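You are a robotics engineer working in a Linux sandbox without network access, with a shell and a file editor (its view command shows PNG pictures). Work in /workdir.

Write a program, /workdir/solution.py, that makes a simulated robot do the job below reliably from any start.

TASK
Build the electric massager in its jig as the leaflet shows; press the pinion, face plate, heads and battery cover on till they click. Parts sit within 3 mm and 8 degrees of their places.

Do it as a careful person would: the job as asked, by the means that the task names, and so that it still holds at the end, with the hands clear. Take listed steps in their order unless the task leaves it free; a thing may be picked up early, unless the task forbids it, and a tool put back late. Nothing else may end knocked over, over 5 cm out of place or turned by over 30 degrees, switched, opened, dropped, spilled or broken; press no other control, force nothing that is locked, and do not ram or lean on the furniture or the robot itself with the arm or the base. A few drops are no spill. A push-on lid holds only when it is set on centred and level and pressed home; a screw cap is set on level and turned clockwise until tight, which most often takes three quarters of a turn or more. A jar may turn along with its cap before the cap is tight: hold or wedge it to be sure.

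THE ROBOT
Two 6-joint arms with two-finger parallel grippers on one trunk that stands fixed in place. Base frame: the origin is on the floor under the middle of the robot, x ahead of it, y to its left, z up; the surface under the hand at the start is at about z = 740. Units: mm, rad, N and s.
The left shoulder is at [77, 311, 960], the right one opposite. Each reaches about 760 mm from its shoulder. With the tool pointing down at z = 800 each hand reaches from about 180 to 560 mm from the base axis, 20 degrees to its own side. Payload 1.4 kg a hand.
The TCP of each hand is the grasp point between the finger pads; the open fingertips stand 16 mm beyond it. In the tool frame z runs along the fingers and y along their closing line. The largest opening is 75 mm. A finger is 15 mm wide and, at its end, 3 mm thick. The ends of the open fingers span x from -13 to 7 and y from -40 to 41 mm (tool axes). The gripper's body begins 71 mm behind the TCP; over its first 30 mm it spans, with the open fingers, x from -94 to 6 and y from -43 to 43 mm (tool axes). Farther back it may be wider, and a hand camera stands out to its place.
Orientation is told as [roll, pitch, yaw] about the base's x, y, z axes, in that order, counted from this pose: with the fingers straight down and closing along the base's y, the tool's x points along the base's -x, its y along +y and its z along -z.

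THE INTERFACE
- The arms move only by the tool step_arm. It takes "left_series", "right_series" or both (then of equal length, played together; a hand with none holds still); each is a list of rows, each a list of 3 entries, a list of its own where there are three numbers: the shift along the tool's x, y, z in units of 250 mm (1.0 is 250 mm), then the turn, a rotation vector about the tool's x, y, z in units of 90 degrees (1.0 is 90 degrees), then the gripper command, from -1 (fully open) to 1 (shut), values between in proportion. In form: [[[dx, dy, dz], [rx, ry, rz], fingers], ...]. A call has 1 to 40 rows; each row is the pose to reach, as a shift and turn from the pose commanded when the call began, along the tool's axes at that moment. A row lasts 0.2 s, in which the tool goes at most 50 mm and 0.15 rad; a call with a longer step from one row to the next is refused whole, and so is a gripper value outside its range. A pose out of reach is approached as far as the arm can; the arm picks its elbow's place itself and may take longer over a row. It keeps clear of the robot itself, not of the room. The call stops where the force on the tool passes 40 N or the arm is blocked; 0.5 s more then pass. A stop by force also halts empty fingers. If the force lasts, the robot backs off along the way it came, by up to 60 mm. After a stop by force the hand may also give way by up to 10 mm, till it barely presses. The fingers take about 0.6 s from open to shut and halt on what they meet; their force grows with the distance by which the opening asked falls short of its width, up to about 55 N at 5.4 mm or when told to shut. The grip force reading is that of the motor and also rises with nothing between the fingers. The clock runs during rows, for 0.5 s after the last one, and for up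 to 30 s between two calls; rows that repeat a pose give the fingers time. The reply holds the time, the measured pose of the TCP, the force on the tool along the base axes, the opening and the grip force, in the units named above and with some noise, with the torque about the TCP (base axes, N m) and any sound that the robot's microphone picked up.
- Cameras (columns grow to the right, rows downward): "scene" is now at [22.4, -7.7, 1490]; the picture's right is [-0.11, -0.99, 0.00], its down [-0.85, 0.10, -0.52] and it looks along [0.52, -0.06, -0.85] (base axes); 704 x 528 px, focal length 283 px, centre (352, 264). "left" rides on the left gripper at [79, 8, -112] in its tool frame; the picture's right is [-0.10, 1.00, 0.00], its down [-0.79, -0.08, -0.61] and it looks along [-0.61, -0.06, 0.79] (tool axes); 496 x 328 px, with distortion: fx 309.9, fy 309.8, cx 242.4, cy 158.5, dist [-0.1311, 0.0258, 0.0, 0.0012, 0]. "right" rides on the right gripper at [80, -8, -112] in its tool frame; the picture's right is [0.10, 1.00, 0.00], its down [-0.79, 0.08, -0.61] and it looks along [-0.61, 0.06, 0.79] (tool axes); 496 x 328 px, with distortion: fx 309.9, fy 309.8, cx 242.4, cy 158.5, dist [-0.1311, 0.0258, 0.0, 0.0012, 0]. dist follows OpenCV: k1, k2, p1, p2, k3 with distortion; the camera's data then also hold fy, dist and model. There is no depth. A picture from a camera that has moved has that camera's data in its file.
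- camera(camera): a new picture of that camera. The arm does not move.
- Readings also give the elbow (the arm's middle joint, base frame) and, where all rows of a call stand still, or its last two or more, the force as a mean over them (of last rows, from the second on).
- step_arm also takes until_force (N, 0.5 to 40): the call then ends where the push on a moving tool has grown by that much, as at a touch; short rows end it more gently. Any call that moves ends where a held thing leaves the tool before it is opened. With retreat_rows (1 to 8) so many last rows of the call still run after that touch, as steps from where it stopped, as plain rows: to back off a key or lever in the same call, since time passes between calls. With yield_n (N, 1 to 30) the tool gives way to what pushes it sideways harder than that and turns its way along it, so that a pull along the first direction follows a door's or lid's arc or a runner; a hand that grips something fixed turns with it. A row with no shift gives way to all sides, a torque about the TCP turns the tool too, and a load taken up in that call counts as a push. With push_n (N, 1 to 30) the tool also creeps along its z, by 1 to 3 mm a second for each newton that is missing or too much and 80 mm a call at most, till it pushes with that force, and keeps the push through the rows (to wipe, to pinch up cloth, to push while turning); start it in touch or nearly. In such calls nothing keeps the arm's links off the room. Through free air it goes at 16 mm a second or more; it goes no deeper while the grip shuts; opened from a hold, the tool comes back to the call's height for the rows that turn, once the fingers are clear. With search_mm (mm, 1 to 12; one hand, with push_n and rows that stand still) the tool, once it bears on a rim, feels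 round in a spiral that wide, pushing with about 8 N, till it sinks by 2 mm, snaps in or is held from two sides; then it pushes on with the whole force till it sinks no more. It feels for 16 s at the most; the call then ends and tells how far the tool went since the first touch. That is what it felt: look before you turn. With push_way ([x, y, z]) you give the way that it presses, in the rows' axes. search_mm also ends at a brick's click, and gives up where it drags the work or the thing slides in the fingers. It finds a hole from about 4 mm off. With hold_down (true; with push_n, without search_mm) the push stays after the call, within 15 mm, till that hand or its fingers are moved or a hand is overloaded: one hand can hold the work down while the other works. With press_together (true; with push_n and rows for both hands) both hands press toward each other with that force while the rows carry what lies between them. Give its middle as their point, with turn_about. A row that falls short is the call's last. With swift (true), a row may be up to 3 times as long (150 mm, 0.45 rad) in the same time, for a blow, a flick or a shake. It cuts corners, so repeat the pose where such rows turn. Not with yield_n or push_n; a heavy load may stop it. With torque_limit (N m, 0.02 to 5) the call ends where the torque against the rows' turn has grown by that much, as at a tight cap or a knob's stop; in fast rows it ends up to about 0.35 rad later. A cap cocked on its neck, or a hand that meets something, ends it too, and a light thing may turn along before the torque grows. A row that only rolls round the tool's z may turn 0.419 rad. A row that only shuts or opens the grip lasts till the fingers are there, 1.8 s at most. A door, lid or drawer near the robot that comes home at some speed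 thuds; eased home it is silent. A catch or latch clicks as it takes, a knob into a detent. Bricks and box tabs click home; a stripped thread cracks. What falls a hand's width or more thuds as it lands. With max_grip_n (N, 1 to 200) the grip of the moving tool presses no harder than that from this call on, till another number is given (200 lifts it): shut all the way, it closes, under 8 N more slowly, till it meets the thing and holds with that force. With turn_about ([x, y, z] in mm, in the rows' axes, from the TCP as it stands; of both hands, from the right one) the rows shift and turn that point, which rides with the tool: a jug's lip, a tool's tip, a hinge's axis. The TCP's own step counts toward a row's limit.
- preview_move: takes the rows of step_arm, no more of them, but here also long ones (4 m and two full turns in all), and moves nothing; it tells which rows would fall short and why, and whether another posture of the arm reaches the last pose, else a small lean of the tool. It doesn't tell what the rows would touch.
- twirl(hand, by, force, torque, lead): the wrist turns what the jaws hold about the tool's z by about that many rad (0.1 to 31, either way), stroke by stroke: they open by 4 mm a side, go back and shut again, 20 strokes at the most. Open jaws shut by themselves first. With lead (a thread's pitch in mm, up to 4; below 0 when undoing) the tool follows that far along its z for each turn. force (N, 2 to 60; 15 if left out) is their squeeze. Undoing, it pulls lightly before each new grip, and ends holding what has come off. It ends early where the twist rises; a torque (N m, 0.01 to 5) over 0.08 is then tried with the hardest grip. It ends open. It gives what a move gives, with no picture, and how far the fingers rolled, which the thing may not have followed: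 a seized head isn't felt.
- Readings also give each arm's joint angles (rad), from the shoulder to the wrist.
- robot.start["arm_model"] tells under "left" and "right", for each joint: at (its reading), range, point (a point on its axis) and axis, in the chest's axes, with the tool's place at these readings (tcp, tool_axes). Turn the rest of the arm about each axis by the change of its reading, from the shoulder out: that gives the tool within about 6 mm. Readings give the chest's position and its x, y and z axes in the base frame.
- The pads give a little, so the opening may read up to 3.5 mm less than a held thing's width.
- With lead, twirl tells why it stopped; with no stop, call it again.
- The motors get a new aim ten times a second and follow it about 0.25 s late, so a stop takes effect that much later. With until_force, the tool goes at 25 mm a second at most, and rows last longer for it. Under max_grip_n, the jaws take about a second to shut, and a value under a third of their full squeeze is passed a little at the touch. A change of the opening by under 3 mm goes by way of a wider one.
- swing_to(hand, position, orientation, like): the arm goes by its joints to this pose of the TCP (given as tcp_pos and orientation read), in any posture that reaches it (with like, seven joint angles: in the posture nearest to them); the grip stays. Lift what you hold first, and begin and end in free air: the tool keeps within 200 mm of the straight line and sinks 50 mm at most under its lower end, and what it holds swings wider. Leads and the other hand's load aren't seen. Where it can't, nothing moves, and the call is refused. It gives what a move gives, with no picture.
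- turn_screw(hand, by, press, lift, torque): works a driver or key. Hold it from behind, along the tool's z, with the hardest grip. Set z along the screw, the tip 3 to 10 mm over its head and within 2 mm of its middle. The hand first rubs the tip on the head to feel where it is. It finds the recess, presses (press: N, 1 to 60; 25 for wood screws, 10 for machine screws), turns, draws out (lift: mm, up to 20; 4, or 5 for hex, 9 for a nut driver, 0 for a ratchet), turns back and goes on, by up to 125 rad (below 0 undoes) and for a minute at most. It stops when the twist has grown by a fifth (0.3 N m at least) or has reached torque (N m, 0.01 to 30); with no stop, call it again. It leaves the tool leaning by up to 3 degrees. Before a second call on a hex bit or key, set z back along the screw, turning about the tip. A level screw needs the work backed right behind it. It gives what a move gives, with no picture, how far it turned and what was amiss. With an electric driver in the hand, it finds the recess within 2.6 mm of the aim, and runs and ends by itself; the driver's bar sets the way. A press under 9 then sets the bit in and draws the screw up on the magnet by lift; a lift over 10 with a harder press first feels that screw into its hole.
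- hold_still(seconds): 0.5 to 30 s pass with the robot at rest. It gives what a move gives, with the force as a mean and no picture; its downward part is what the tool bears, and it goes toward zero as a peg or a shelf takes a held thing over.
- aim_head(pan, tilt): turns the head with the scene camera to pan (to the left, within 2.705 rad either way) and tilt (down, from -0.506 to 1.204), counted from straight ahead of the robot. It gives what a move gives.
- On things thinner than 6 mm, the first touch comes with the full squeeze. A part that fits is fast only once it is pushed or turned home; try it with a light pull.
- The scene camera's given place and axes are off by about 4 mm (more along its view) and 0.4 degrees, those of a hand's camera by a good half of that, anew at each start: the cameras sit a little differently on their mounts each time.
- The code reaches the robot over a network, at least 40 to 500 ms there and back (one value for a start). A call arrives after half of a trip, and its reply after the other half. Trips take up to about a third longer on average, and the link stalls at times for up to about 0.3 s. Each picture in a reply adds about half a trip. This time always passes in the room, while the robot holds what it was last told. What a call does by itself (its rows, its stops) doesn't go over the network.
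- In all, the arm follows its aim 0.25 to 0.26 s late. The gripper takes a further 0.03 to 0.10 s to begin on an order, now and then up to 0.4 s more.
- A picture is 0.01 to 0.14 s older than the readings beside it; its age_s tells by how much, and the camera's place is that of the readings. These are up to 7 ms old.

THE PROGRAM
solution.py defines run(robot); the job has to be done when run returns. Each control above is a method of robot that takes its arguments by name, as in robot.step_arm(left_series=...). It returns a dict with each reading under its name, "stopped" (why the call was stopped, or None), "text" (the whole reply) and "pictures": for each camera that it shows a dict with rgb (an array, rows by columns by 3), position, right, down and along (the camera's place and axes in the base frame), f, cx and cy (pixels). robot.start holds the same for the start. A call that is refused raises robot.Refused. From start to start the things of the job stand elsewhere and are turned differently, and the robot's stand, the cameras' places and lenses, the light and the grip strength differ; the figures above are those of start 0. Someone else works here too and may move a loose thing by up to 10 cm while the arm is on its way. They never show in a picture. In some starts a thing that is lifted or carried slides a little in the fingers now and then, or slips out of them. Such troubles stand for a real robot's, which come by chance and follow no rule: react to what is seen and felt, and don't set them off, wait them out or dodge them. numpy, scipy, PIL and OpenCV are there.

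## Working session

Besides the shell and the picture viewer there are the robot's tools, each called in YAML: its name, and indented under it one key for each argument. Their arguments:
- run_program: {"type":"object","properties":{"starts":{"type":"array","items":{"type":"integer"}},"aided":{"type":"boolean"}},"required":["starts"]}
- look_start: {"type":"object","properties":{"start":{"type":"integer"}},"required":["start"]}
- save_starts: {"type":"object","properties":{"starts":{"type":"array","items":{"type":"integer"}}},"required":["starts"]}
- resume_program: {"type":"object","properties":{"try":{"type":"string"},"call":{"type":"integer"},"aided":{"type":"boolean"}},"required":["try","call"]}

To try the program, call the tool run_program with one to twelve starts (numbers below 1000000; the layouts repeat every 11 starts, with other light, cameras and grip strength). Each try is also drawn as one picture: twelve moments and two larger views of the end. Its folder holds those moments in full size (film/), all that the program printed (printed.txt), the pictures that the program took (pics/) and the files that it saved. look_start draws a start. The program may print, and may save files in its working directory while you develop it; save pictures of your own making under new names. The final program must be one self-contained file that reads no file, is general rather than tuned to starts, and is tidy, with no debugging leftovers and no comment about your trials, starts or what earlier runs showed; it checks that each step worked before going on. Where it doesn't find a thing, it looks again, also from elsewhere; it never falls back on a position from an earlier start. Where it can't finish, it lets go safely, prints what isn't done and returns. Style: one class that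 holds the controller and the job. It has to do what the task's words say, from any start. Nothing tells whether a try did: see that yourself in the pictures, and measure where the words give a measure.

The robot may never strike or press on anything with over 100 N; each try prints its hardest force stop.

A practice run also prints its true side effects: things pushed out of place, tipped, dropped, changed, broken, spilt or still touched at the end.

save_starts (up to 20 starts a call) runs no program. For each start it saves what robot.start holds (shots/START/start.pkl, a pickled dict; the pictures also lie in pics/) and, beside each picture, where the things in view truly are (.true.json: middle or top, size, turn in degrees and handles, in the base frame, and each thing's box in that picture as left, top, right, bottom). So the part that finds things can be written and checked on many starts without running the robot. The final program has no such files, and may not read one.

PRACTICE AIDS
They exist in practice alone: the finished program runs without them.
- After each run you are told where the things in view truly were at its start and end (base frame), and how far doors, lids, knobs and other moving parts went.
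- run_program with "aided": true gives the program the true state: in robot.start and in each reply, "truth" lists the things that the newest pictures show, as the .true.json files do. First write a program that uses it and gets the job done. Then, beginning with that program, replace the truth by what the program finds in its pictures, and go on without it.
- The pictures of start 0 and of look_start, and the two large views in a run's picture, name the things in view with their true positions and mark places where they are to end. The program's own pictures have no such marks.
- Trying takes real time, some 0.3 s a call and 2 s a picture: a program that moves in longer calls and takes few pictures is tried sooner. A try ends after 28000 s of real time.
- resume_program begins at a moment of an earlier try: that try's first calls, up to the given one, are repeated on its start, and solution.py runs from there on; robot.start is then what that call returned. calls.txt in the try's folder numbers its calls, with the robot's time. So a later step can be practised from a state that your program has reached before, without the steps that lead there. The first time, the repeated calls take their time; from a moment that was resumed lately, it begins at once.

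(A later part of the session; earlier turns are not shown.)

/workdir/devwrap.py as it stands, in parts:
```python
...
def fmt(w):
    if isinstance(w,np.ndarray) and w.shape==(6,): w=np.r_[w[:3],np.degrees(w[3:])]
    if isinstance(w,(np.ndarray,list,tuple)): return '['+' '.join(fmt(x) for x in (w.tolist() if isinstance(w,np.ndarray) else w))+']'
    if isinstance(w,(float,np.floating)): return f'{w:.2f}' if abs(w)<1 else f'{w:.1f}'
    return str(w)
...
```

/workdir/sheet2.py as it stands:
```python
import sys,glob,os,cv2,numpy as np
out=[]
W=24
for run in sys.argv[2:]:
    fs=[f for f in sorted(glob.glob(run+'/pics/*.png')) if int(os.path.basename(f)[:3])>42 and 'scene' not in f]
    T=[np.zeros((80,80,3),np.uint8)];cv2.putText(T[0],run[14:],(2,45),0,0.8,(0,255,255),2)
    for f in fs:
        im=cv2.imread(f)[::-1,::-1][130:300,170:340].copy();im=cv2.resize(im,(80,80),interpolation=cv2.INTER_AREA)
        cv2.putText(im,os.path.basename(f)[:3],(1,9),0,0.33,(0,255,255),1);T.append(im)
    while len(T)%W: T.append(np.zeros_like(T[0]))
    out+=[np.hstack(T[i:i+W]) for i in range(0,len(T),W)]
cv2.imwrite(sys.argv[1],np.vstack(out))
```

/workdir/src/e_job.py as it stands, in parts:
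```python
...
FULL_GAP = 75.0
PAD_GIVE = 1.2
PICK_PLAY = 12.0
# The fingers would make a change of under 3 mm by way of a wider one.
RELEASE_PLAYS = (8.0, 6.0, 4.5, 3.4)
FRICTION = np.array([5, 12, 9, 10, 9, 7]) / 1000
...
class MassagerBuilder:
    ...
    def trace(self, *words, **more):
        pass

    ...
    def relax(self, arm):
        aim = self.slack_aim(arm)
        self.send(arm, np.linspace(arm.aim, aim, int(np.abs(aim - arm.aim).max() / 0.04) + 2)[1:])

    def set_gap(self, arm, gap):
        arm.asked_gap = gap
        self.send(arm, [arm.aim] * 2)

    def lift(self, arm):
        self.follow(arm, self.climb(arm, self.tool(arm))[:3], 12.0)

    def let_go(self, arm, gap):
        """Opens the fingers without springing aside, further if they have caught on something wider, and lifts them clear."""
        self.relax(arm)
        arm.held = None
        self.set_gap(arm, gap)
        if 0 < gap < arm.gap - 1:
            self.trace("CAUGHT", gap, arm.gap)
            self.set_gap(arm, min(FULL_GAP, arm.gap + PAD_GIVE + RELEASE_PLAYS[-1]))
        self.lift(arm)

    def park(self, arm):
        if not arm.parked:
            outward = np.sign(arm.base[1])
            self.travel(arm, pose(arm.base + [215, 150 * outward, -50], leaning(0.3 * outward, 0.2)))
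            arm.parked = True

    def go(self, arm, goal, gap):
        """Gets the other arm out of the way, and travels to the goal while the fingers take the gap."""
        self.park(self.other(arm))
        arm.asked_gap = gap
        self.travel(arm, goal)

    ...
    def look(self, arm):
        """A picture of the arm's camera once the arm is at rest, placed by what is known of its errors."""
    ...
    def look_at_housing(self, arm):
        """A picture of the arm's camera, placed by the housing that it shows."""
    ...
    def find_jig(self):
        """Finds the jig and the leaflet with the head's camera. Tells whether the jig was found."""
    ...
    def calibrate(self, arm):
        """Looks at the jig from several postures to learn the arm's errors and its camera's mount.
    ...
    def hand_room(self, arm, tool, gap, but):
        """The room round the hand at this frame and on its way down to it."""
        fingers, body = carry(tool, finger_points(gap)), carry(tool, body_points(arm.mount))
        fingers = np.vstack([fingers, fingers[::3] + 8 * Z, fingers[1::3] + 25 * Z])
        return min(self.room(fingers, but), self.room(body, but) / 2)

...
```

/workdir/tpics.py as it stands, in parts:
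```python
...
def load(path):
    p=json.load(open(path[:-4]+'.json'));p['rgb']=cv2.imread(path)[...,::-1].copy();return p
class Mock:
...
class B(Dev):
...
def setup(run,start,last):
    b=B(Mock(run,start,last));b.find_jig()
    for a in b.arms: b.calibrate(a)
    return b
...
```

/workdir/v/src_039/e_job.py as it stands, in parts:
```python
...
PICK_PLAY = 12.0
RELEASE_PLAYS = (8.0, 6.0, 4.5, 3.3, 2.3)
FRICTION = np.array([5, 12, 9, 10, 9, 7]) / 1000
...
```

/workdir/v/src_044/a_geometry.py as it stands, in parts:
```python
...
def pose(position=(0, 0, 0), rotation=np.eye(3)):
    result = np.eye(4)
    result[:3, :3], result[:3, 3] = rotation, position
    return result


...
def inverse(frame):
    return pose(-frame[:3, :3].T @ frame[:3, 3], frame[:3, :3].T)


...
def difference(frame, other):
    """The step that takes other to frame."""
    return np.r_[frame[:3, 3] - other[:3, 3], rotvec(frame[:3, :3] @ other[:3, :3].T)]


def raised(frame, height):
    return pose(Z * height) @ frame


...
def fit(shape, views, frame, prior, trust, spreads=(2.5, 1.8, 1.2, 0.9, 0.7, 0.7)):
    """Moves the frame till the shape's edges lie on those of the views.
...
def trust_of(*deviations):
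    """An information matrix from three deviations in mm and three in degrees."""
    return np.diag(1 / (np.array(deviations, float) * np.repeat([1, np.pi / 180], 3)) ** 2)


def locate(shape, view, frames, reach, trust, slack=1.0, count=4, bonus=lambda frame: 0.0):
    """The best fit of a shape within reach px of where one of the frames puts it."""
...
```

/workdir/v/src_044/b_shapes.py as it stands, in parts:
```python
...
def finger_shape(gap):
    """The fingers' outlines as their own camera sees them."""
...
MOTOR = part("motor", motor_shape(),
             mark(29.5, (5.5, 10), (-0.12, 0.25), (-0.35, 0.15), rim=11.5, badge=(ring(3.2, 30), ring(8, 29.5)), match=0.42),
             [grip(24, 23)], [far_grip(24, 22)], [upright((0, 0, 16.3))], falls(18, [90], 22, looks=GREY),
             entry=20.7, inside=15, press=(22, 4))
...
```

View /workdir/v/m.png

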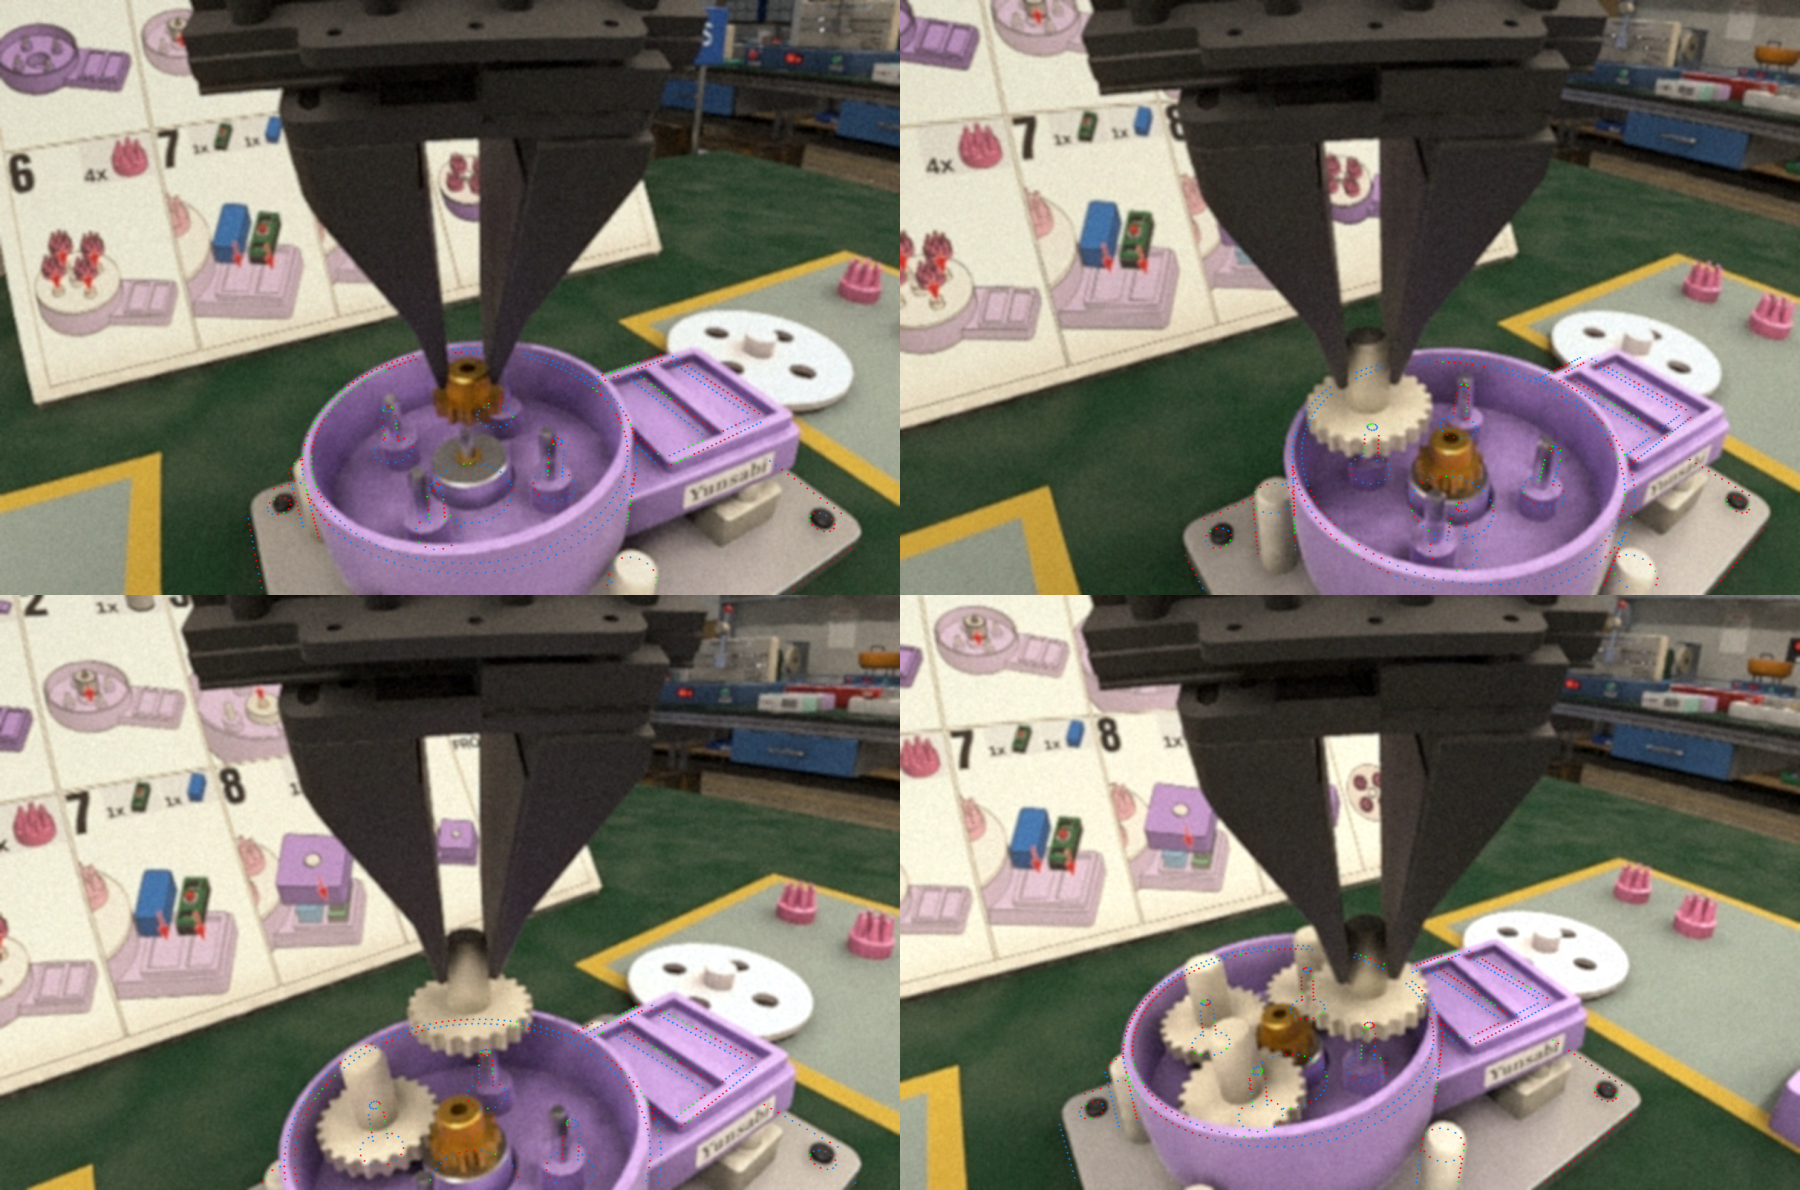

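```bash
cd /workdir && python3 - <<'E'
import cv2,numpy as np
fs=['runs/044_start165/pics/093_left.png','runs/044_start165/pics/104_left.png','runs/044_start165/pics/118_left.png']
cv2.imwrite('v/m.png',np.hstack([cv2.resize(cv2.imread(f)[::-1,::-1][100:328,130:400],None,fx=2.2,fy=2.2,interpolation=cv2.INTER_CUBIC) for f in fs]))
import pickle
A=pickle.load(open('/tmp/rel.pkl','rb'))
print('short of asked by >0.9:',[(a[0],a[3],round(a[5]-a[4],1)) for a in A if a[5]-a[4]<-0.9],'of',sum(21.5<a[3]<23 for a in A),'motor releases')
E
```

```text
short of asked by >0.9: [('035_111', 22.4, -2.4), ('036_121', 22.4, -1.9), ('037_4004', 22.4, -2.4), ('041_151', 22.4, -1.4)] of 68 motor releases
```

View /workdir/v/m.png

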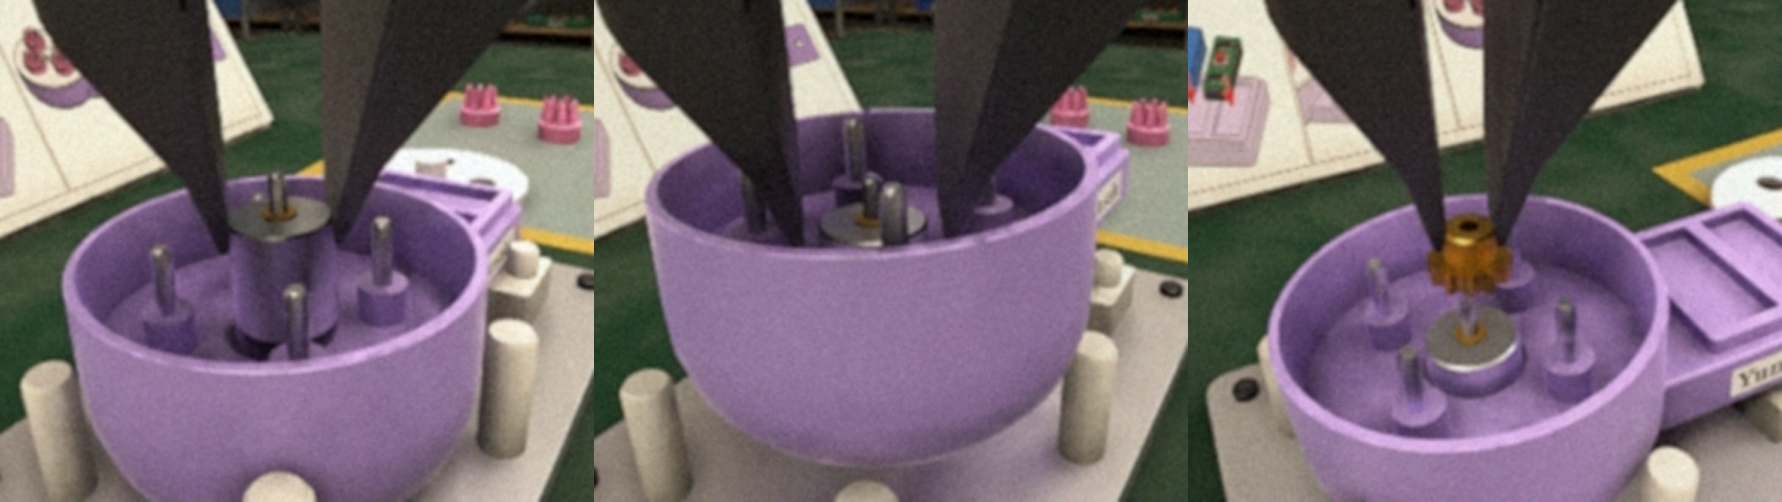

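```bash
cd /workdir && cat > t54.py <<'E'
from tpics import *
B.trace=lambda s,*a,**k:None
b=setup('runs/044_start165',165,24) if False else B(Mock('runs/044_start165',165,24))
b.find_jig();arm=b.arms[0];b.calibrate(arm);b.things=[]
P='runs/044_start165/pics/%03d_left.png'
for n in (93,103,104):
    b.robot.files=[P%n];b.go(arm,None,22.4);v=b.look(arm)
    own=Record(**{**vars(v),'frame':arm.mount,'blockers':[]})
    sc=[(fit(finger_shape(g),[own],np.eye(4),np.eye(4),trust_of(.1,.1,.1,.01,.01,.01),(1,1)).match,g) for g in np.arange(21,37,0.5)]
    print(n,'gap',[(round(m,2),g) for m,g in sorted(sc)[::-1][:3]])
    if n==93:
        v=b.look_at_housing(arm) if b.robot.files.append(P%n) is None else None
        seat=b.jig@MOTOR.seats[0]
        f=locate(MOTOR.shape,v,[raised(seat,23.7)],10,trust_of(2,2,2,1,1,5))
        print('held',fmt(difference(f.frame,seat)),f.match)
        tool=pose((seat-f.frame)[:3,3])@v.tool
        print('room',[(g,round(b.hand_room(arm,tool,g,None),1)) for g in (23.6,25.9,27,28.1,29.6,31.6)],'yaw vs jig',np.degrees(np.arctan2(*(inverse(b.jig)@tool)[1::-1,1])))
import pickle,collections
A=pickle.load(open('/tmp/rel.pkl','rb'));print(collections.Counter(a[2] for a in A if 21.5<a[3]<23))
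E
timeout 100 python3 t54.py; awk '$1>=66 && $1<=92' runs/044_start165/calls.txt | awk '{printf "%s %s %s | ",$1,$2,$4}'; echo; sed -n '/def hand_room/,/def jig_shown/p;/def best_transfer/,/def best_move/p' src/e_job.py
```

```text
93 gap [(0.57, np.float64(22.5)), (0.54, np.float64(23.0)), (0.48, np.float64(22.0))]
held [-1.9 -0.32 22.0 -0.13 0.61 0.00] 0.4704282811020109
room [(23.6, np.float64(0.9)), (25.9, np.float64(0.9)), (27, np.float64(0.9)), (28.1, np.float64(0.9)), (29.6, np.float64(0.4)), (31.6, np.float64(-0.2))] yaw vs jig 40.36577217831231
103 gap [(0.55, np.float64(31.0)), (0.49, np.float64(31.5)), (0.48, np.float64(30.5))]
104 gap [(0.54, np.float64(31.0)), (0.49, np.float64(31.5)), (0.49, np.float64(30.5))]
Counter({2.3: 56, 2.6: 12})
66 179.8 camera | 67 181.2 step_arm | 68 186.1 step_arm | 69 186.2 camera | 70 189.6 step_arm | 71 189.8 camera | 72 194.2 step_arm | 73 195.2 step_arm | 74 196.7 step_arm | 75 198.4 step_arm | 76 199.3 step_arm | 77 201.1 step_arm | 78 202.2 step_arm | 79 204.9 step_arm | 80 205.1 camera | 81 205.3 camera | 82 207.2 step_arm | 83 208.2 step_arm | 84 210.9 step_arm | 85 215.7 step_arm | 86 215.9 camera | 87 219.3 step_arm | 88 219.4 camera | 89 222.7 step_arm | 90 222.8 camera | 91 224.2 step_arm | 92 229.5 step_arm | 
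    def hand_room(self, arm, tool, gap, but):
        """The room round the hand at this frame and on its way down to it."""
        fingers, body = carry(tool, finger_points(gap)), carry(tool, body_points(arm.mount))
        fingers = np.vstack([fingers, fingers[::3] + 8 * Z, fingers[1::3] + 25 * Z])
        return min(self.room(fingers, but), self.room(body, but) / 2)

    def jig_shown(self, arm, tool, gap, thing, seat):
    def best_transfer(self, thing, source, goals, holds, seated=False):
        """The best way to take a thing with one of the holds from the source to one of the goals, or None."""
        grasps = np.vstack([hold.frames for hold in holds])
        owners = [hold for hold in holds for _ in hold.frames]
        costs = np.concatenate([hold.costs + seated * hold.risk for hold in holds])
        tilts = tilt_of(goals)[:, None]
        costs = costs + (tilts - tilts.min()) / (np.ptp(tilts) + 0.01) - (not seated)
        hopes = np.array([self.appeal(arm, source @ grasps, 1) + self.appeal(arm, goals[:, None] @ grasps, 1 + seated) - costs
                          for arm in self.arms])
        best = None
        for index in np.argsort(-hopes, axis=None)[:np.isfinite(hopes).sum()]:
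            which, end, number = np.unravel_index(index, hopes.shape)
            arm, hold, grasp, merit = self.arms[which], owners[number], grasps[number], hopes[which, end, number]
            if best and best.merit >= merit - 0.02:
                break
            at_source = self.recalled(self.hand_room, arm, source @ grasp, hold.width + PICK_PLAY, thing)
            if at_source <= 0:
                continue
            at_goal = self.recalled(self.hand_room, arm, raised(goals[end] @ grasp, 1), hold.width + RELEASE_PLAYS[-1], thing)
            if at_goal <= 0.5:
                continue
            merit -= 0.3 * (max(0, 4 - at_goal) + max(0, 3 - at_source))
            if seated:
                shown = self.recalled(self.jig_shown, arm, goals[end] @ grasp, hold.width, thing, goals[end])
                merit -= max(0, 155 - shown) / 40
            if best is None or merit > best.merit:
                best = Record(arm=arm, thing=thing, seated=seated, hold=hold, grasp=grasp,
                              source=source, goal=goals[end], merit=merit)
                self.trace(vars(best).update(lean=np.pi - tilt_of(np.array([source, goals[end]]) @ grasp), room=(at_source, at_goal), shown=seated and self.jig_shown(arm, goals[end] @ grasp, hold.width, thing, goals[end])), when=False)
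        return best

    def best_move(self, thing, source, goal, seated=False, far=False):
```

```bash
cd /workdir && python3 - <<'E'
p='src/e_job.py';s=open(p).read()
old='''# The fingers would make a change of under 3 mm by way of a wider one.
RELEASE_PLAYS = (8.0, 6.0, 4.5, 3.4)'''
assert old in s
s=s.replace(old,'RELEASE_PLAYS = (8.0, 6.0, 4.5, 3.3, 2.3)')
a=s.index('    def let_go(self');b=s.index('    def park(self')
s=s[:a]+'''    def free_fingers(self, arm, gap):
        """A small change of the gap may go by way of a wider one. The fingers are given time
        for that, and are opened further if they have then closed on something else."""
        self.set_gap(arm, gap)
        if gap > 0 and abs(arm.gap - gap) > 1:
            self.set_gap(arm, gap)
            if arm.gap > gap + 1 and self.reply[arm.side + "_grasp_force"] > 8:
                self.trace("CAUGHT", gap, arm.gap)
                self.set_gap(arm, min(FULL_GAP, arm.gap + PAD_GIVE + RELEASE_PLAYS[-1]))

    def let_go(self, arm, gap):
        """Opens the fingers without springing aside, and lifts them clear."""
        self.relax(arm)
        arm.held = None
        self.free_fingers(arm, gap)
        self.lift(arm)

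'''+s[b:]
open(p,'w').write(s)
E
python3 build.py && cp -r src v/src_045 && cp solution.py v/final_045.py && python3 -c "import solution" && diff v/final_044.py solution.py; grep -cE "trace|pickle|truth" solution.py
```

```text
2278 lines; longest 130
1177,1178c1177
< # The fingers would make a change of under 3 mm by way of a wider one.
< RELEASE_PLAYS = (8.0, 6.0, 4.5, 3.4)
---
> RELEASE_PLAYS = (8.0, 6.0, 4.5, 3.3, 2.3)
1408a1408,1416
>     def free_fingers(self, arm, gap):
>         """A small change of the gap may go by way of a wider one. The fingers are given time
>         for that, and are opened further if they have then closed on something else."""
>         self.set_gap(arm, gap)
>         if gap > 0 and abs(arm.gap - gap) > 1:
>             self.set_gap(arm, gap)
>             if arm.gap > gap + 1 and self.reply[arm.side + "_grasp_force"] > 8:
>                 self.set_gap(arm, min(FULL_GAP, arm.gap + PAD_GIVE + RELEASE_PLAYS[-1]))
> 
1410c1418
<         """Opens the fingers without springing aside, further if they have caught on something wider, and lifts them clear."""
---
>         """Opens the fingers without springing aside, and lifts them clear."""
1413,1415c1421
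<         self.set_gap(arm, gap)
<         if 0 < gap < arm.gap - 1:
<             self.set_gap(arm, min(FULL_GAP, arm.gap + PAD_GIVE + RELEASE_PLAYS[-1]))
---
>         self.free_fingers(arm, gap)
0
```

run_program:
  starts: [169,170,171,172,173,174,175,176,177,179,233]

```text
start 169: the program ran to its end; ended at 997 s after 419 calls; force stops 0; side effects: none; picture: runs/046_start169/film.png
truly, at the start (base frame, mm): small motor middle [661.0, 35.0, 760.0], turned 110.0 degrees; nylon gear middle [526.0, -151.0, 753.0], turned 8.0 degrees; nylon gear middle [539.0, 29.0, 753.0], turned 129.0 degrees; nylon gear middle [301.0, -253.0, 753.0], turned 154.0 degrees; nylon gear middle [451.0, 124.0, 753.0], turned -122.0 degrees; battery pack middle [353.0, -26.0, 749.0], turned -113.0 degrees; switch module middle [678.0, -50.0, 749.0], turned -155.0 degrees; brass pinion middle [354.0, -242.0, 746.0], turned -124.0 degrees; face plate middle [520.0, -546.0, 749.0], turned 175.0 degrees; massage head middle [440.0, -162.0, 752.0], turned -147.0 degrees; massage head middle [383.0, -193.0, 752.0], turned -61.0 degrees; massage head middle [584.0, -346.0, 752.0], turned -75.0 degrees; massage head middle [360.0, -630.0, 752.0], turned -20.0 degrees; battery cover middle [546.0, -659.0, 751.0], turned 122.0 degrees; massager housing middle [440.0, -314.0, 775.0], turned -90.0 degrees; scrap tray middle [410.0, 635.0, 760.0], turned -90.0 degrees
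truly, at the end (base frame, mm): small motor middle [441.0, -285.0, 776.0], turned 19.0 degrees; nylon gear middle [459.0, -267.0, 800.0], turned 28.0 degrees; nylon gear middle [423.0, -267.0, 800.0], turned 109.0 degrees; nylon gear middle [459.0, -303.0, 800.0], turned 75.0 degrees; battery pack middle [440.0, -351.0, 787.0], turned -90.0 degrees; switch module middle [439.0, -373.0, 787.0], turned -91.0 degrees; brass pinion middle [441.0, -285.0, 793.0], turned -172.0 degrees; face plate middle [441.0, -285.0, 806.0], turned -91.0 degrees; massage head middle [459.0, -303.0, 818.0], turned 153.0 degrees; massage head middle [423.0, -267.0, 818.0], turned -42.0 degrees; massage head middle [459.0, -267.0, 818.0], turned -76.0 degrees; massage head middle [423.0, -302.0, 819.0], turned 0.0 degrees; battery cover middle [440.0, -362.0, 789.0], turned -90.0 degrees; massager housing middle [440.0, -313.0, 775.0], turned -91.0 degrees; scrap tray middle [410.0, 635.0, 760.0], turned -90.0 degrees
The massager is built.

start 170: the program ran to its end; ended at 708 s after 322 calls; force stops 0; side effects: none; picture: runs/046_start170/film.png
truly, at the start (base frame, mm): small motor middle [339.0, 237.0, 760.0], turned 174.0 degrees; nylon gear middle [582.0, 188.0, 753.0], turned -72.0 degrees; nylon gear middle [403.0, 51.0, 753.0], turned 41.0 degrees; nylon gear middle [562.0, 115.0, 753.0], turned 101.0 degrees; nylon gear middle [635.0, 249.0, 753.0], turned -180.0 degrees; battery pack middle [410.0, 197.0, 749.0], turned -165.0 degrees; switch module middle [563.0, 391.0, 749.0], turned 147.0 degrees; brass pinion middle [529.0, 293.0, 746.0], turned -64.0 degrees; face plate middle [381.0, -118.0, 749.0], turned 149.0 degrees; massage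 head middle [428.0, -398.0, 752.0], turned 9.0 degrees; massage head middle [580.0, -362.0, 752.0], turned -9.0 degrees; massage head middle [463.0, -295.0, 752.0], turned 98.0 degrees; massage head middle [462.0, 60.0, 752.0], turned -50.0 degrees; battery cover middle [394.0, -273.0, 751.0], turned -102.0 degrees
truly, at the end (base frame, mm): switch module middle [540.0, -124.0, 787.0], turned -91.0 degrees; face plate middle [541.0, -35.0, 806.0], turned 180.0 degrees; massage head middle [523.0, -52.0, 818.0], turned 38.0 degrees; massage head middle [559.0, -53.0, 818.0], turned -9.0 degrees; massage head middle [523.0, -16.0, 819.0], turned 89.0 degrees; massage head middle [559.0, -17.0, 818.0], turned -68.0 degrees; battery cover middle [540.0, -112.0, 789.0], turned -90.0 degrees
The massager is built.

start 171: the program ran to its end; ended at 760 s after 340 calls; force stops 0; side effects: none; picture: runs/046_start171/film.png
truly, at the start (base frame, mm): small motor middle [570.0, 105.0, 760.0], turned -58.0 degrees; nylon gear middle [673.0, 39.0, 753.0], turned 91.0 degrees; nylon gear middle [593.0, 249.0, 753.0], turned 11.0 degrees; nylon gear middle [505.0, 370.0, 753.0], turned -166.0 degrees; nylon gear middle [431.0, 111.0, 753.0], turned -163.0 degrees; battery pack middle [635.0, -26.0, 749.0], turned -60.0 degrees; switch module middle [460.0, 180.0, 749.0], turned -151.0 degrees; brass pinion middle [672.0, 178.0, 746.0], turned 81.0 degrees; face plate middle [362.0, -289.0, 749.0], turned 102.0 degrees; massage head middle [461.0, 13.0, 752.0], turned 169.0 degrees; massage head middle [442.0, -87.0, 752.0], turned 102.0 degrees; massage head middle [647.0, -110.0, 752.0], turned 104.0 degrees; massage head middle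 [549.0, -227.0, 752.0], turned -70.0 degrees; battery cover middle [380.0, -398.0, 751.0], turned -156.0 degrees; massager housing middle [540.0, -64.0, 775.0], turned -90.0 degrees
truly, at the end (base frame, mm): nylon gear middle [522.0, -53.0, 800.0], turned 72.0 degrees; nylon gear middle [522.0, -18.0, 800.0], turned 1.0 degrees; nylon gear middle [558.0, -53.0, 800.0], turned -175.0 degrees; battery pack middle [540.0, -102.0, 787.0], turned 89.0 degrees; face plate middle [540.0, -35.0, 806.0], turned -180.0 degrees; massage head middle [558.0, -53.0, 818.0], turned 80.0 degrees; massage head middle [558.0, -17.0, 819.0], turned 93.0 degrees; massage head middle [522.0, -53.0, 818.0], turned 133.0 degrees; massage head middle [522.0, -18.0, 818.0], turned -79.0 degrees; battery cover middle [540.0, -112.0, 789.0], turned -90.0 degrees
The massager is built.

start 172: the program ran to its end; ended at 648 s after 306 calls; force stops 0; side effects: none; picture: runs/046_start172/film.png
truly, at the start (base frame, mm): small motor middle [381.0, 58.0, 760.0], turned -34.0 degrees; nylon gear middle [598.0, 112.0, 753.0], turned 113.0 degrees; nylon gear middle [474.0, 88.0, 753.0], turned -77.0 degrees; nylon gear middle [476.0, 305.0, 753.0], turned 115.0 degrees; nylon gear middle [410.0, 116.0, 753.0], turned -48.0 degrees; battery pack middle [406.0, -38.0, 749.0], turned 118.0 degrees; switch module middle [503.0, 1.0, 749.0], turned -116.0 degrees; brass pinion middle [595.0, -2.0, 746.0], turned -50.0 degrees; face plate middle [422.0, -191.0, 749.0], turned 88.0 degrees; massage head middle [563.0, -239.0, 752.0], turned -51.0 degrees; massage head middle [527.0, -532.0, 752.0], turned -117.0 degrees; massage head middle [589.0, -339.0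, 752.0], turned 64.0 degrees; massage head middle [523.0, -375.0, 752.0], turned -10.0 degrees; battery cover middle [371.0, -494.0, 751.0], turned -96.0 degrees; massager housing middle [540.0, -114.0, 775.0], turned -90.0 degrees
truly, at the end (base frame, mm): nylon gear middle [522.0, -67.0, 800.0], turned 103.0 degrees; nylon gear middle [558.0, -103.0, 800.0], turned -99.0 degrees; nylon gear middle [522.0, -102.0, 800.0], turned 34.0 degrees; nylon gear middle [558.0, -67.0, 800.0], turned -58.0 degrees; brass pinion middle [540.0, -85.0, 793.0], turned -40.0 degrees; face plate middle [540.0, -85.0, 806.0], turned 178.0 degrees; massage head middle [558.0, -67.0, 818.0], turned -51.0 degrees; massage head middle [522.0, -102.0, 818.0], turned -8.0 degrees; massage head middle [558.0, -103.0, 818.0], turned 74.0 degrees; massage head middle [522.0, -67.0, 818.0], turned -21.0 degrees; battery cover middle [540.0, -162.0, 789.0], turned 90.0 degrees
The massager is built.

start 173: the program ran to its end; ended at 751 s after 339 calls; force stops 0; side effects: none; picture: runs/046_start173/film.png
truly, at the start (base frame, mm): small motor middle [339.0, 141.0, 760.0], turned 173.0 degrees; nylon gear middle [367.0, 283.0, 753.0], turned 111.0 degrees; nylon gear middle [459.0, 206.0, 753.0], turned -37.0 degrees; nylon gear middle [454.0, 116.0, 753.0], turned -1.0 degrees; nylon gear middle [652.0, 97.0, 753.0], turned 83.0 degrees; switch module middle [540.0, 232.0, 749.0], turned 44.0 degrees; brass pinion middle [453.0, -60.0, 746.0], turned 170.0 degrees; face plate middle [601.0, -199.0, 749.0], turned -102.0 degrees; massage head middle [672.0, -72.0, 752.0], turned 72.0 degrees; massage head middle [408.0, -307.0, 752.0], turned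 -95.0 degrees; massage head middle [632.0, -3.0, 752.0], turned -174.0 degrees; massage head middle [393.0, 136.0, 752.0], turned -121.0 degrees; battery cover middle [384.0, -140.0, 751.0], turned -135.0 degrees; massager housing middle [540.0, 36.0, 775.0], turned -90.0 degrees
truly, at the end (base frame, mm): battery pack middle [540.0, -1.0, 787.0], turned -90.0 degrees; face plate middle [541.0, 65.0, 806.0], turned -91.0 degrees; massage head middle [523.0, 84.0, 818.0], turned 173.0 degrees; massage head middle [559.0, 47.0, 819.0], turned -64.0 degrees; massage head middle [523.0, 48.0, 818.0], turned 167.0 degrees; massage head middle [559.0, 83.0, 818.0], turned -120.0 degrees; battery cover middle [540.0, -12.0, 789.0], turned -90.0 degrees
The massager is built.

start 174: the program ran to its end; ended at 807 s after 360 calls; force stops 0; side effects: none; picture: runs/046_start174/film.png
truly, at the start (base frame, mm): small motor middle [483.0, 294.0, 760.0], turned 92.0 degrees; nylon gear middle [557.0, 368.0, 753.0], turned 163.0 degrees; nylon gear middle [295.0, 186.0, 753.0], turned -8.0 degrees; nylon gear middle [434.0, 351.0, 753.0], turned 157.0 degrees; nylon gear middle [352.0, 270.0, 753.0], turned 120.0 degrees; battery pack middle [287.0, 116.0, 749.0], turned -1.0 degrees; switch module middle [302.0, 428.0, 749.0], turned -28.0 degrees; brass pinion middle [408.0, 198.0, 746.0], turned -176.0 degrees; face plate middle [551.0, -83.0, 749.0], turned 174.0 degrees; massage head middle [360.0, 124.0, 752.0], turned 118.0 degrees; massage head middle [324.0, 42.0, 752.0], turned -30.0 degrees; massage head middle [572.0, 148.0, 752.0], turned 173.0 degrees; battery cover middle [569.0, -296.0, 751.0], turned -75.0 degrees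; massager housing middle [490.0, 86.0, 775.0], turned -90.0 degrees
truly, at the end (base frame, mm): battery pack middle [490.0, 49.0, 787.0], turned 90.0 degrees; switch module middle [490.0, 25.0, 787.0], turned -91.0 degrees; face plate middle [491.0, 115.0, 806.0], turned 179.0 degrees; massage head middle [509.0, 97.0, 818.0], turned 177.0 degrees; massage head middle [509.0, 132.0, 818.0], turned 130.0 degrees; massage head middle [473.0, 133.0, 818.0], turned 152.0 degrees; massage head middle [473.0, 97.0, 818.0], turned 162.0 degrees; battery cover middle [490.0, 38.0, 789.0], turned 90.0 degrees; massager housing middle [491.0, 86.0, 775.0], turned -91.0 degrees
The massager is built.

start 175: the program ran to its end; ended at 718 s after 342 calls; force stops 0; side effects: none; picture: runs/046_start175/film.png
truly, at the start (base frame, mm): small motor middle [303.0, 247.0, 760.0], turned 115.0 degrees; nylon gear middle [584.0, 251.0, 753.0], turned -109.0 degrees; nylon gear middle [675.0, 473.0, 753.0], turned 14.0 degrees; nylon gear middle [334.0, 313.0, 753.0], turned -177.0 degrees; nylon gear middle [523.0, 301.0, 753.0], turned -131.0 degrees; battery pack middle [583.0, 141.0, 749.0], turned 178.0 degrees; switch module middle [404.0, 394.0, 749.0], turned -150.0 degrees; brass pinion middle [579.0, 350.0, 746.0], turned -142.0 degrees; face plate middle [497.0, -78.0, 749.0], turned -175.0 degrees; massage head middle [375.0, 188.0, 752.0], turned -137.0 degrees; massage head middle [396.0, -48.0, 752.0], turned -164.0 degrees; massage head middle [428.0, 205.0, 752.0], turned 114.0 degrees; massage head middle [404.0, -241.0, 752.0], turned -167.0 degrees; battery cover middle [474.0, -220.0, 751.0], turned 13.0 degrees; massager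 housing middle [490.0, 86.0, 775.0], turned -90.0 degrees
truly, at the end (base frame, mm): battery pack middle [491.0, 49.0, 787.0], turned -90.0 degrees; switch module middle [491.0, 26.0, 787.0], turned -91.0 degrees; face plate middle [491.0, 115.0, 806.0], turned 179.0 degrees; massage head middle [509.0, 97.0, 818.0], turned 134.0 degrees; massage head middle [509.0, 133.0, 818.0], turned -163.0 degrees; massage head middle [473.0, 133.0, 819.0], turned 174.0 degrees; massage head middle [473.0, 97.0, 819.0], turned -177.0 degrees; battery cover middle [490.0, 38.0, 789.0], turned 90.0 degrees; massager housing middle [491.0, 87.0, 775.0], turned -91.0 degrees
The massager is built.

start 176: the program ran to its end; ended at 739 s after 332 calls; force stops 0; side effects: none; picture: runs/046_start176/film.png
truly, at the start (base frame, mm): small motor middle [628.0, 167.0, 760.0], turned -177.0 degrees; nylon gear middle [495.0, 313.0, 753.0], turned 103.0 degrees; nylon gear middle [556.0, 179.0, 753.0], turned 162.0 degrees; nylon gear middle [383.0, 51.0, 753.0], turned 90.0 degrees; nylon gear middle [503.0, 389.0, 753.0], turned -75.0 degrees; battery pack middle [462.0, 242.0, 749.0], turned 163.0 degrees; switch module middle [430.0, 409.0, 749.0], turned 44.0 degrees; brass pinion middle [632.0, 309.0, 746.0], turned -24.0 degrees; face plate middle [581.0, -172.0, 749.0], turned -36.0 degrees; massage head middle [546.0, -290.0, 752.0], turned 109.0 degrees; massage head middle [330.0, -326.0, 752.0], turned 51.0 degrees; massage head middle [354.0, -263.0, 752.0], turned 100.0 degrees; massage head middle [602.0, -304.0, 752.0], turned -68.0 degrees; battery cover middle [413.0, -169.0, 751.0], turned -2.0 degrees
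truly, at the end (base frame, mm): battery pack middle [540.0, -52.0, 787.0], turned -91.0 degrees; switch module middle [540.0, -74.0, 787.0], turned -91.0 degrees; face plate middle [540.0, 14.0, 806.0], turned -1.0 degrees; massage head middle [559.0, 32.0, 818.0], turned 107.0 degrees; massage head middle [523.0, -4.0, 818.0], turned 61.0 degrees; massage head middle [558.0, -3.0, 818.0], turned 91.0 degrees; massage head middle [522.0, 33.0, 818.0], turned -130.0 degrees; battery cover middle [540.0, -63.0, 789.0], turned 90.0 degrees
The massager is built.

start 177: the program ran to its end; ended at 741 s after 359 calls; force stops 0; side effects: none; picture: runs/046_start177/film.png
truly, at the start (base frame, mm): small motor middle [406.0, -184.0, 760.0], turned 175.0 degrees; nylon gear middle [456.0, -37.0, 753.0], turned -66.0 degrees; nylon gear middle [701.0, 357.0, 753.0], turned -75.0 degrees; nylon gear middle [560.0, -174.0, 753.0], turned -28.0 degrees; nylon gear middle [554.0, 330.0, 753.0], turned -123.0 degrees; battery pack middle [619.0, 259.0, 749.0], turned 28.0 degrees; switch module middle [455.0, 57.0, 749.0], turned 99.0 degrees; brass pinion middle [648.0, -20.0, 746.0], turned -29.0 degrees; face plate middle [687.0, -243.0, 749.0], turned 80.0 degrees; massage head middle [435.0, -111.0, 752.0], turned -164.0 degrees; massage head middle [398.0, 38.0, 752.0], turned 78.0 degrees; massage head middle [500.0, -127.0, 752.0], turned -148.0 degrees; massage head middle [469.0, -239.0, 752.0], turned -167.0 degrees; battery cover middle [503.0, -360.0, 751.0], turned -51.0 degrees; massager housing middle [540.0, -14.0, 775.0], turned -90.0 degrees
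truly, at the end (base frame, mm): battery pack middle [541.0, -51.0, 787.0], turned 90.0 degrees; switch module middle [541.0, -74.0, 787.0], turned 90.0 degrees; face plate middle [541.0, 15.0, 806.0], turned 90.0 degrees; massage head middle [559.0, 32.0, 818.0], turned 176.0 degrees; massage head middle [559.0, -3.0, 818.0], turned 77.0 degrees; massage head middle [523.0, 33.0, 818.0], turned 93.0 degrees; massage head middle [523.0, -3.0, 818.0], turned -157.0 degrees; battery cover middle [540.0, -62.0, 789.0], turned 90.0 degrees
The massager is built.

start 179: the program ran to its end; ended at 785 s after 368 calls; force stops 0; side effects: none; picture: runs/046_start179/film.png
truly, at the start (base frame, mm): small motor middle [393.0, 194.0, 760.0], turned -154.0 degrees; nylon gear middle [637.0, 159.0, 753.0], turned -103.0 degrees; nylon gear middle [626.0, 246.0, 753.0], turned 131.0 degrees; nylon gear middle [476.0, 73.0, 753.0], turned 165.0 degrees; nylon gear middle [469.0, 14.0, 753.0], turned 57.0 degrees; battery pack middle [449.0, 195.0, 749.0], turned 27.0 degrees; switch module middle [703.0, 248.0, 749.0], turned -164.0 degrees; face plate middle [770.0, -197.0, 749.0], turned 94.0 degrees; massage head middle [475.0, -51.0, 752.0], turned 20.0 degrees; massage head middle [395.0, -30.0, 752.0], turned 123.0 degrees; massage head middle [553.0, -319.0, 752.0], turned -111.0 degrees; massage head middle [499.0, -106.0, 752.0], turned 72.0 degrees; battery cover middle [473.0, -313.0, 751.0], turned -63.0 degrees; massager housing middle [590.0, -14.0, 775.0], turned -90.0 degrees
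truly, at the end (base frame, mm): nylon gear middle [572.0, 31.0, 800.0], turned -134.0 degrees; battery pack middle [590.0, -53.0, 787.0], turned 90.0 degrees; switch module middle [590.0, -76.0, 787.0], turned 90.0 degrees; face plate middle [590.0, 13.0, 806.0], turned 0.0 degrees; massage head middle [608.0, -5.0, 818.0], turned 17.0 degrees; massage head middle [608.0, 31.0, 818.0], turned 106.0 degrees; massage head middle [572.0, -5.0, 818.0], turned -20.0 degrees; massage head middle [572.0, 31.0, 819.0], turned 84.0 degrees; battery cover middle [590.0, -64.0, 789.0], turned -90.0 degrees
The massager is built.

start 233: the program ran to its end; ended at 824 s after 391 calls; force stops 0; side effects: none; picture: runs/046_start233/film.png
truly, at the start (base frame, mm): small motor middle [524.0, 222.0, 760.0], turned -76.0 degrees; nylon gear middle [736.0, 376.0, 753.0], turned 104.0 degrees; nylon gear middle [587.0, 309.0, 753.0], turned 170.0 degrees; nylon gear middle [385.0, 62.0, 753.0], turned -16.0 degrees; nylon gear middle [441.0, 270.0, 753.0], turned -8.0 degrees; battery pack middle [509.0, -53.0, 749.0], turned -65.0 degrees; brass pinion middle [699.0, 185.0, 746.0], turned -21.0 degrees; face plate middle [650.0, -95.0, 749.0], turned 134.0 degrees; massage head middle [382.0, -15.0, 752.0], turned -8.0 degrees; massage head middle [546.0, -152.0, 752.0], turned 136.0 degrees; massage head middle [479.0, -120.0, 752.0], turned 33.0 degrees; massage head middle [464.0, 4.0, 752.0], turned 166.0 degrees; battery cover middle [496.0, -286.0, 751.0], turned 23.0 degrees; massager housing middle [590.0, 86.0, 775.0], turned -90.0 degrees
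truly, at the end (base frame, mm): battery pack middle [590.0, 47.0, 787.0], turned -90.0 degrees; switch module middle [591.0, 24.0, 787.0], turned 90.0 degrees; face plate middle [590.0, 113.0, 806.0], turned -180.0 degrees; massage head middle [608.0, 95.0, 818.0], turned 22.0 degrees; massage head middle [572.0, 131.0, 819.0], turned 87.0 degrees; massage head middle [572.0, 95.0, 818.0], turned 74.0 degrees; massage head middle [608.0, 131.0, 818.0], turned 167.0 degrees; battery cover middle [590.0, 36.0, 789.0], turned 90.0 degrees
The massager is built.
```

```bash
cd /workdir && P=runs/046_start; python3 sheet2.py v/s1.png ${P}169 ${P}170 ${P}171; python3 sheet2.py v/s2.png ${P}172 ${P}173 ${P}174; python3 sheet2.py v/s3.png ${P}175 ${P}176 ${P}177; python3 sheet2.py v/s4.png ${P}179 ${P}233; cmp solution.py ${P}233/solution.py && echo "solution.py is the file that ran"
```

```text
solution.py is the file that ran
```

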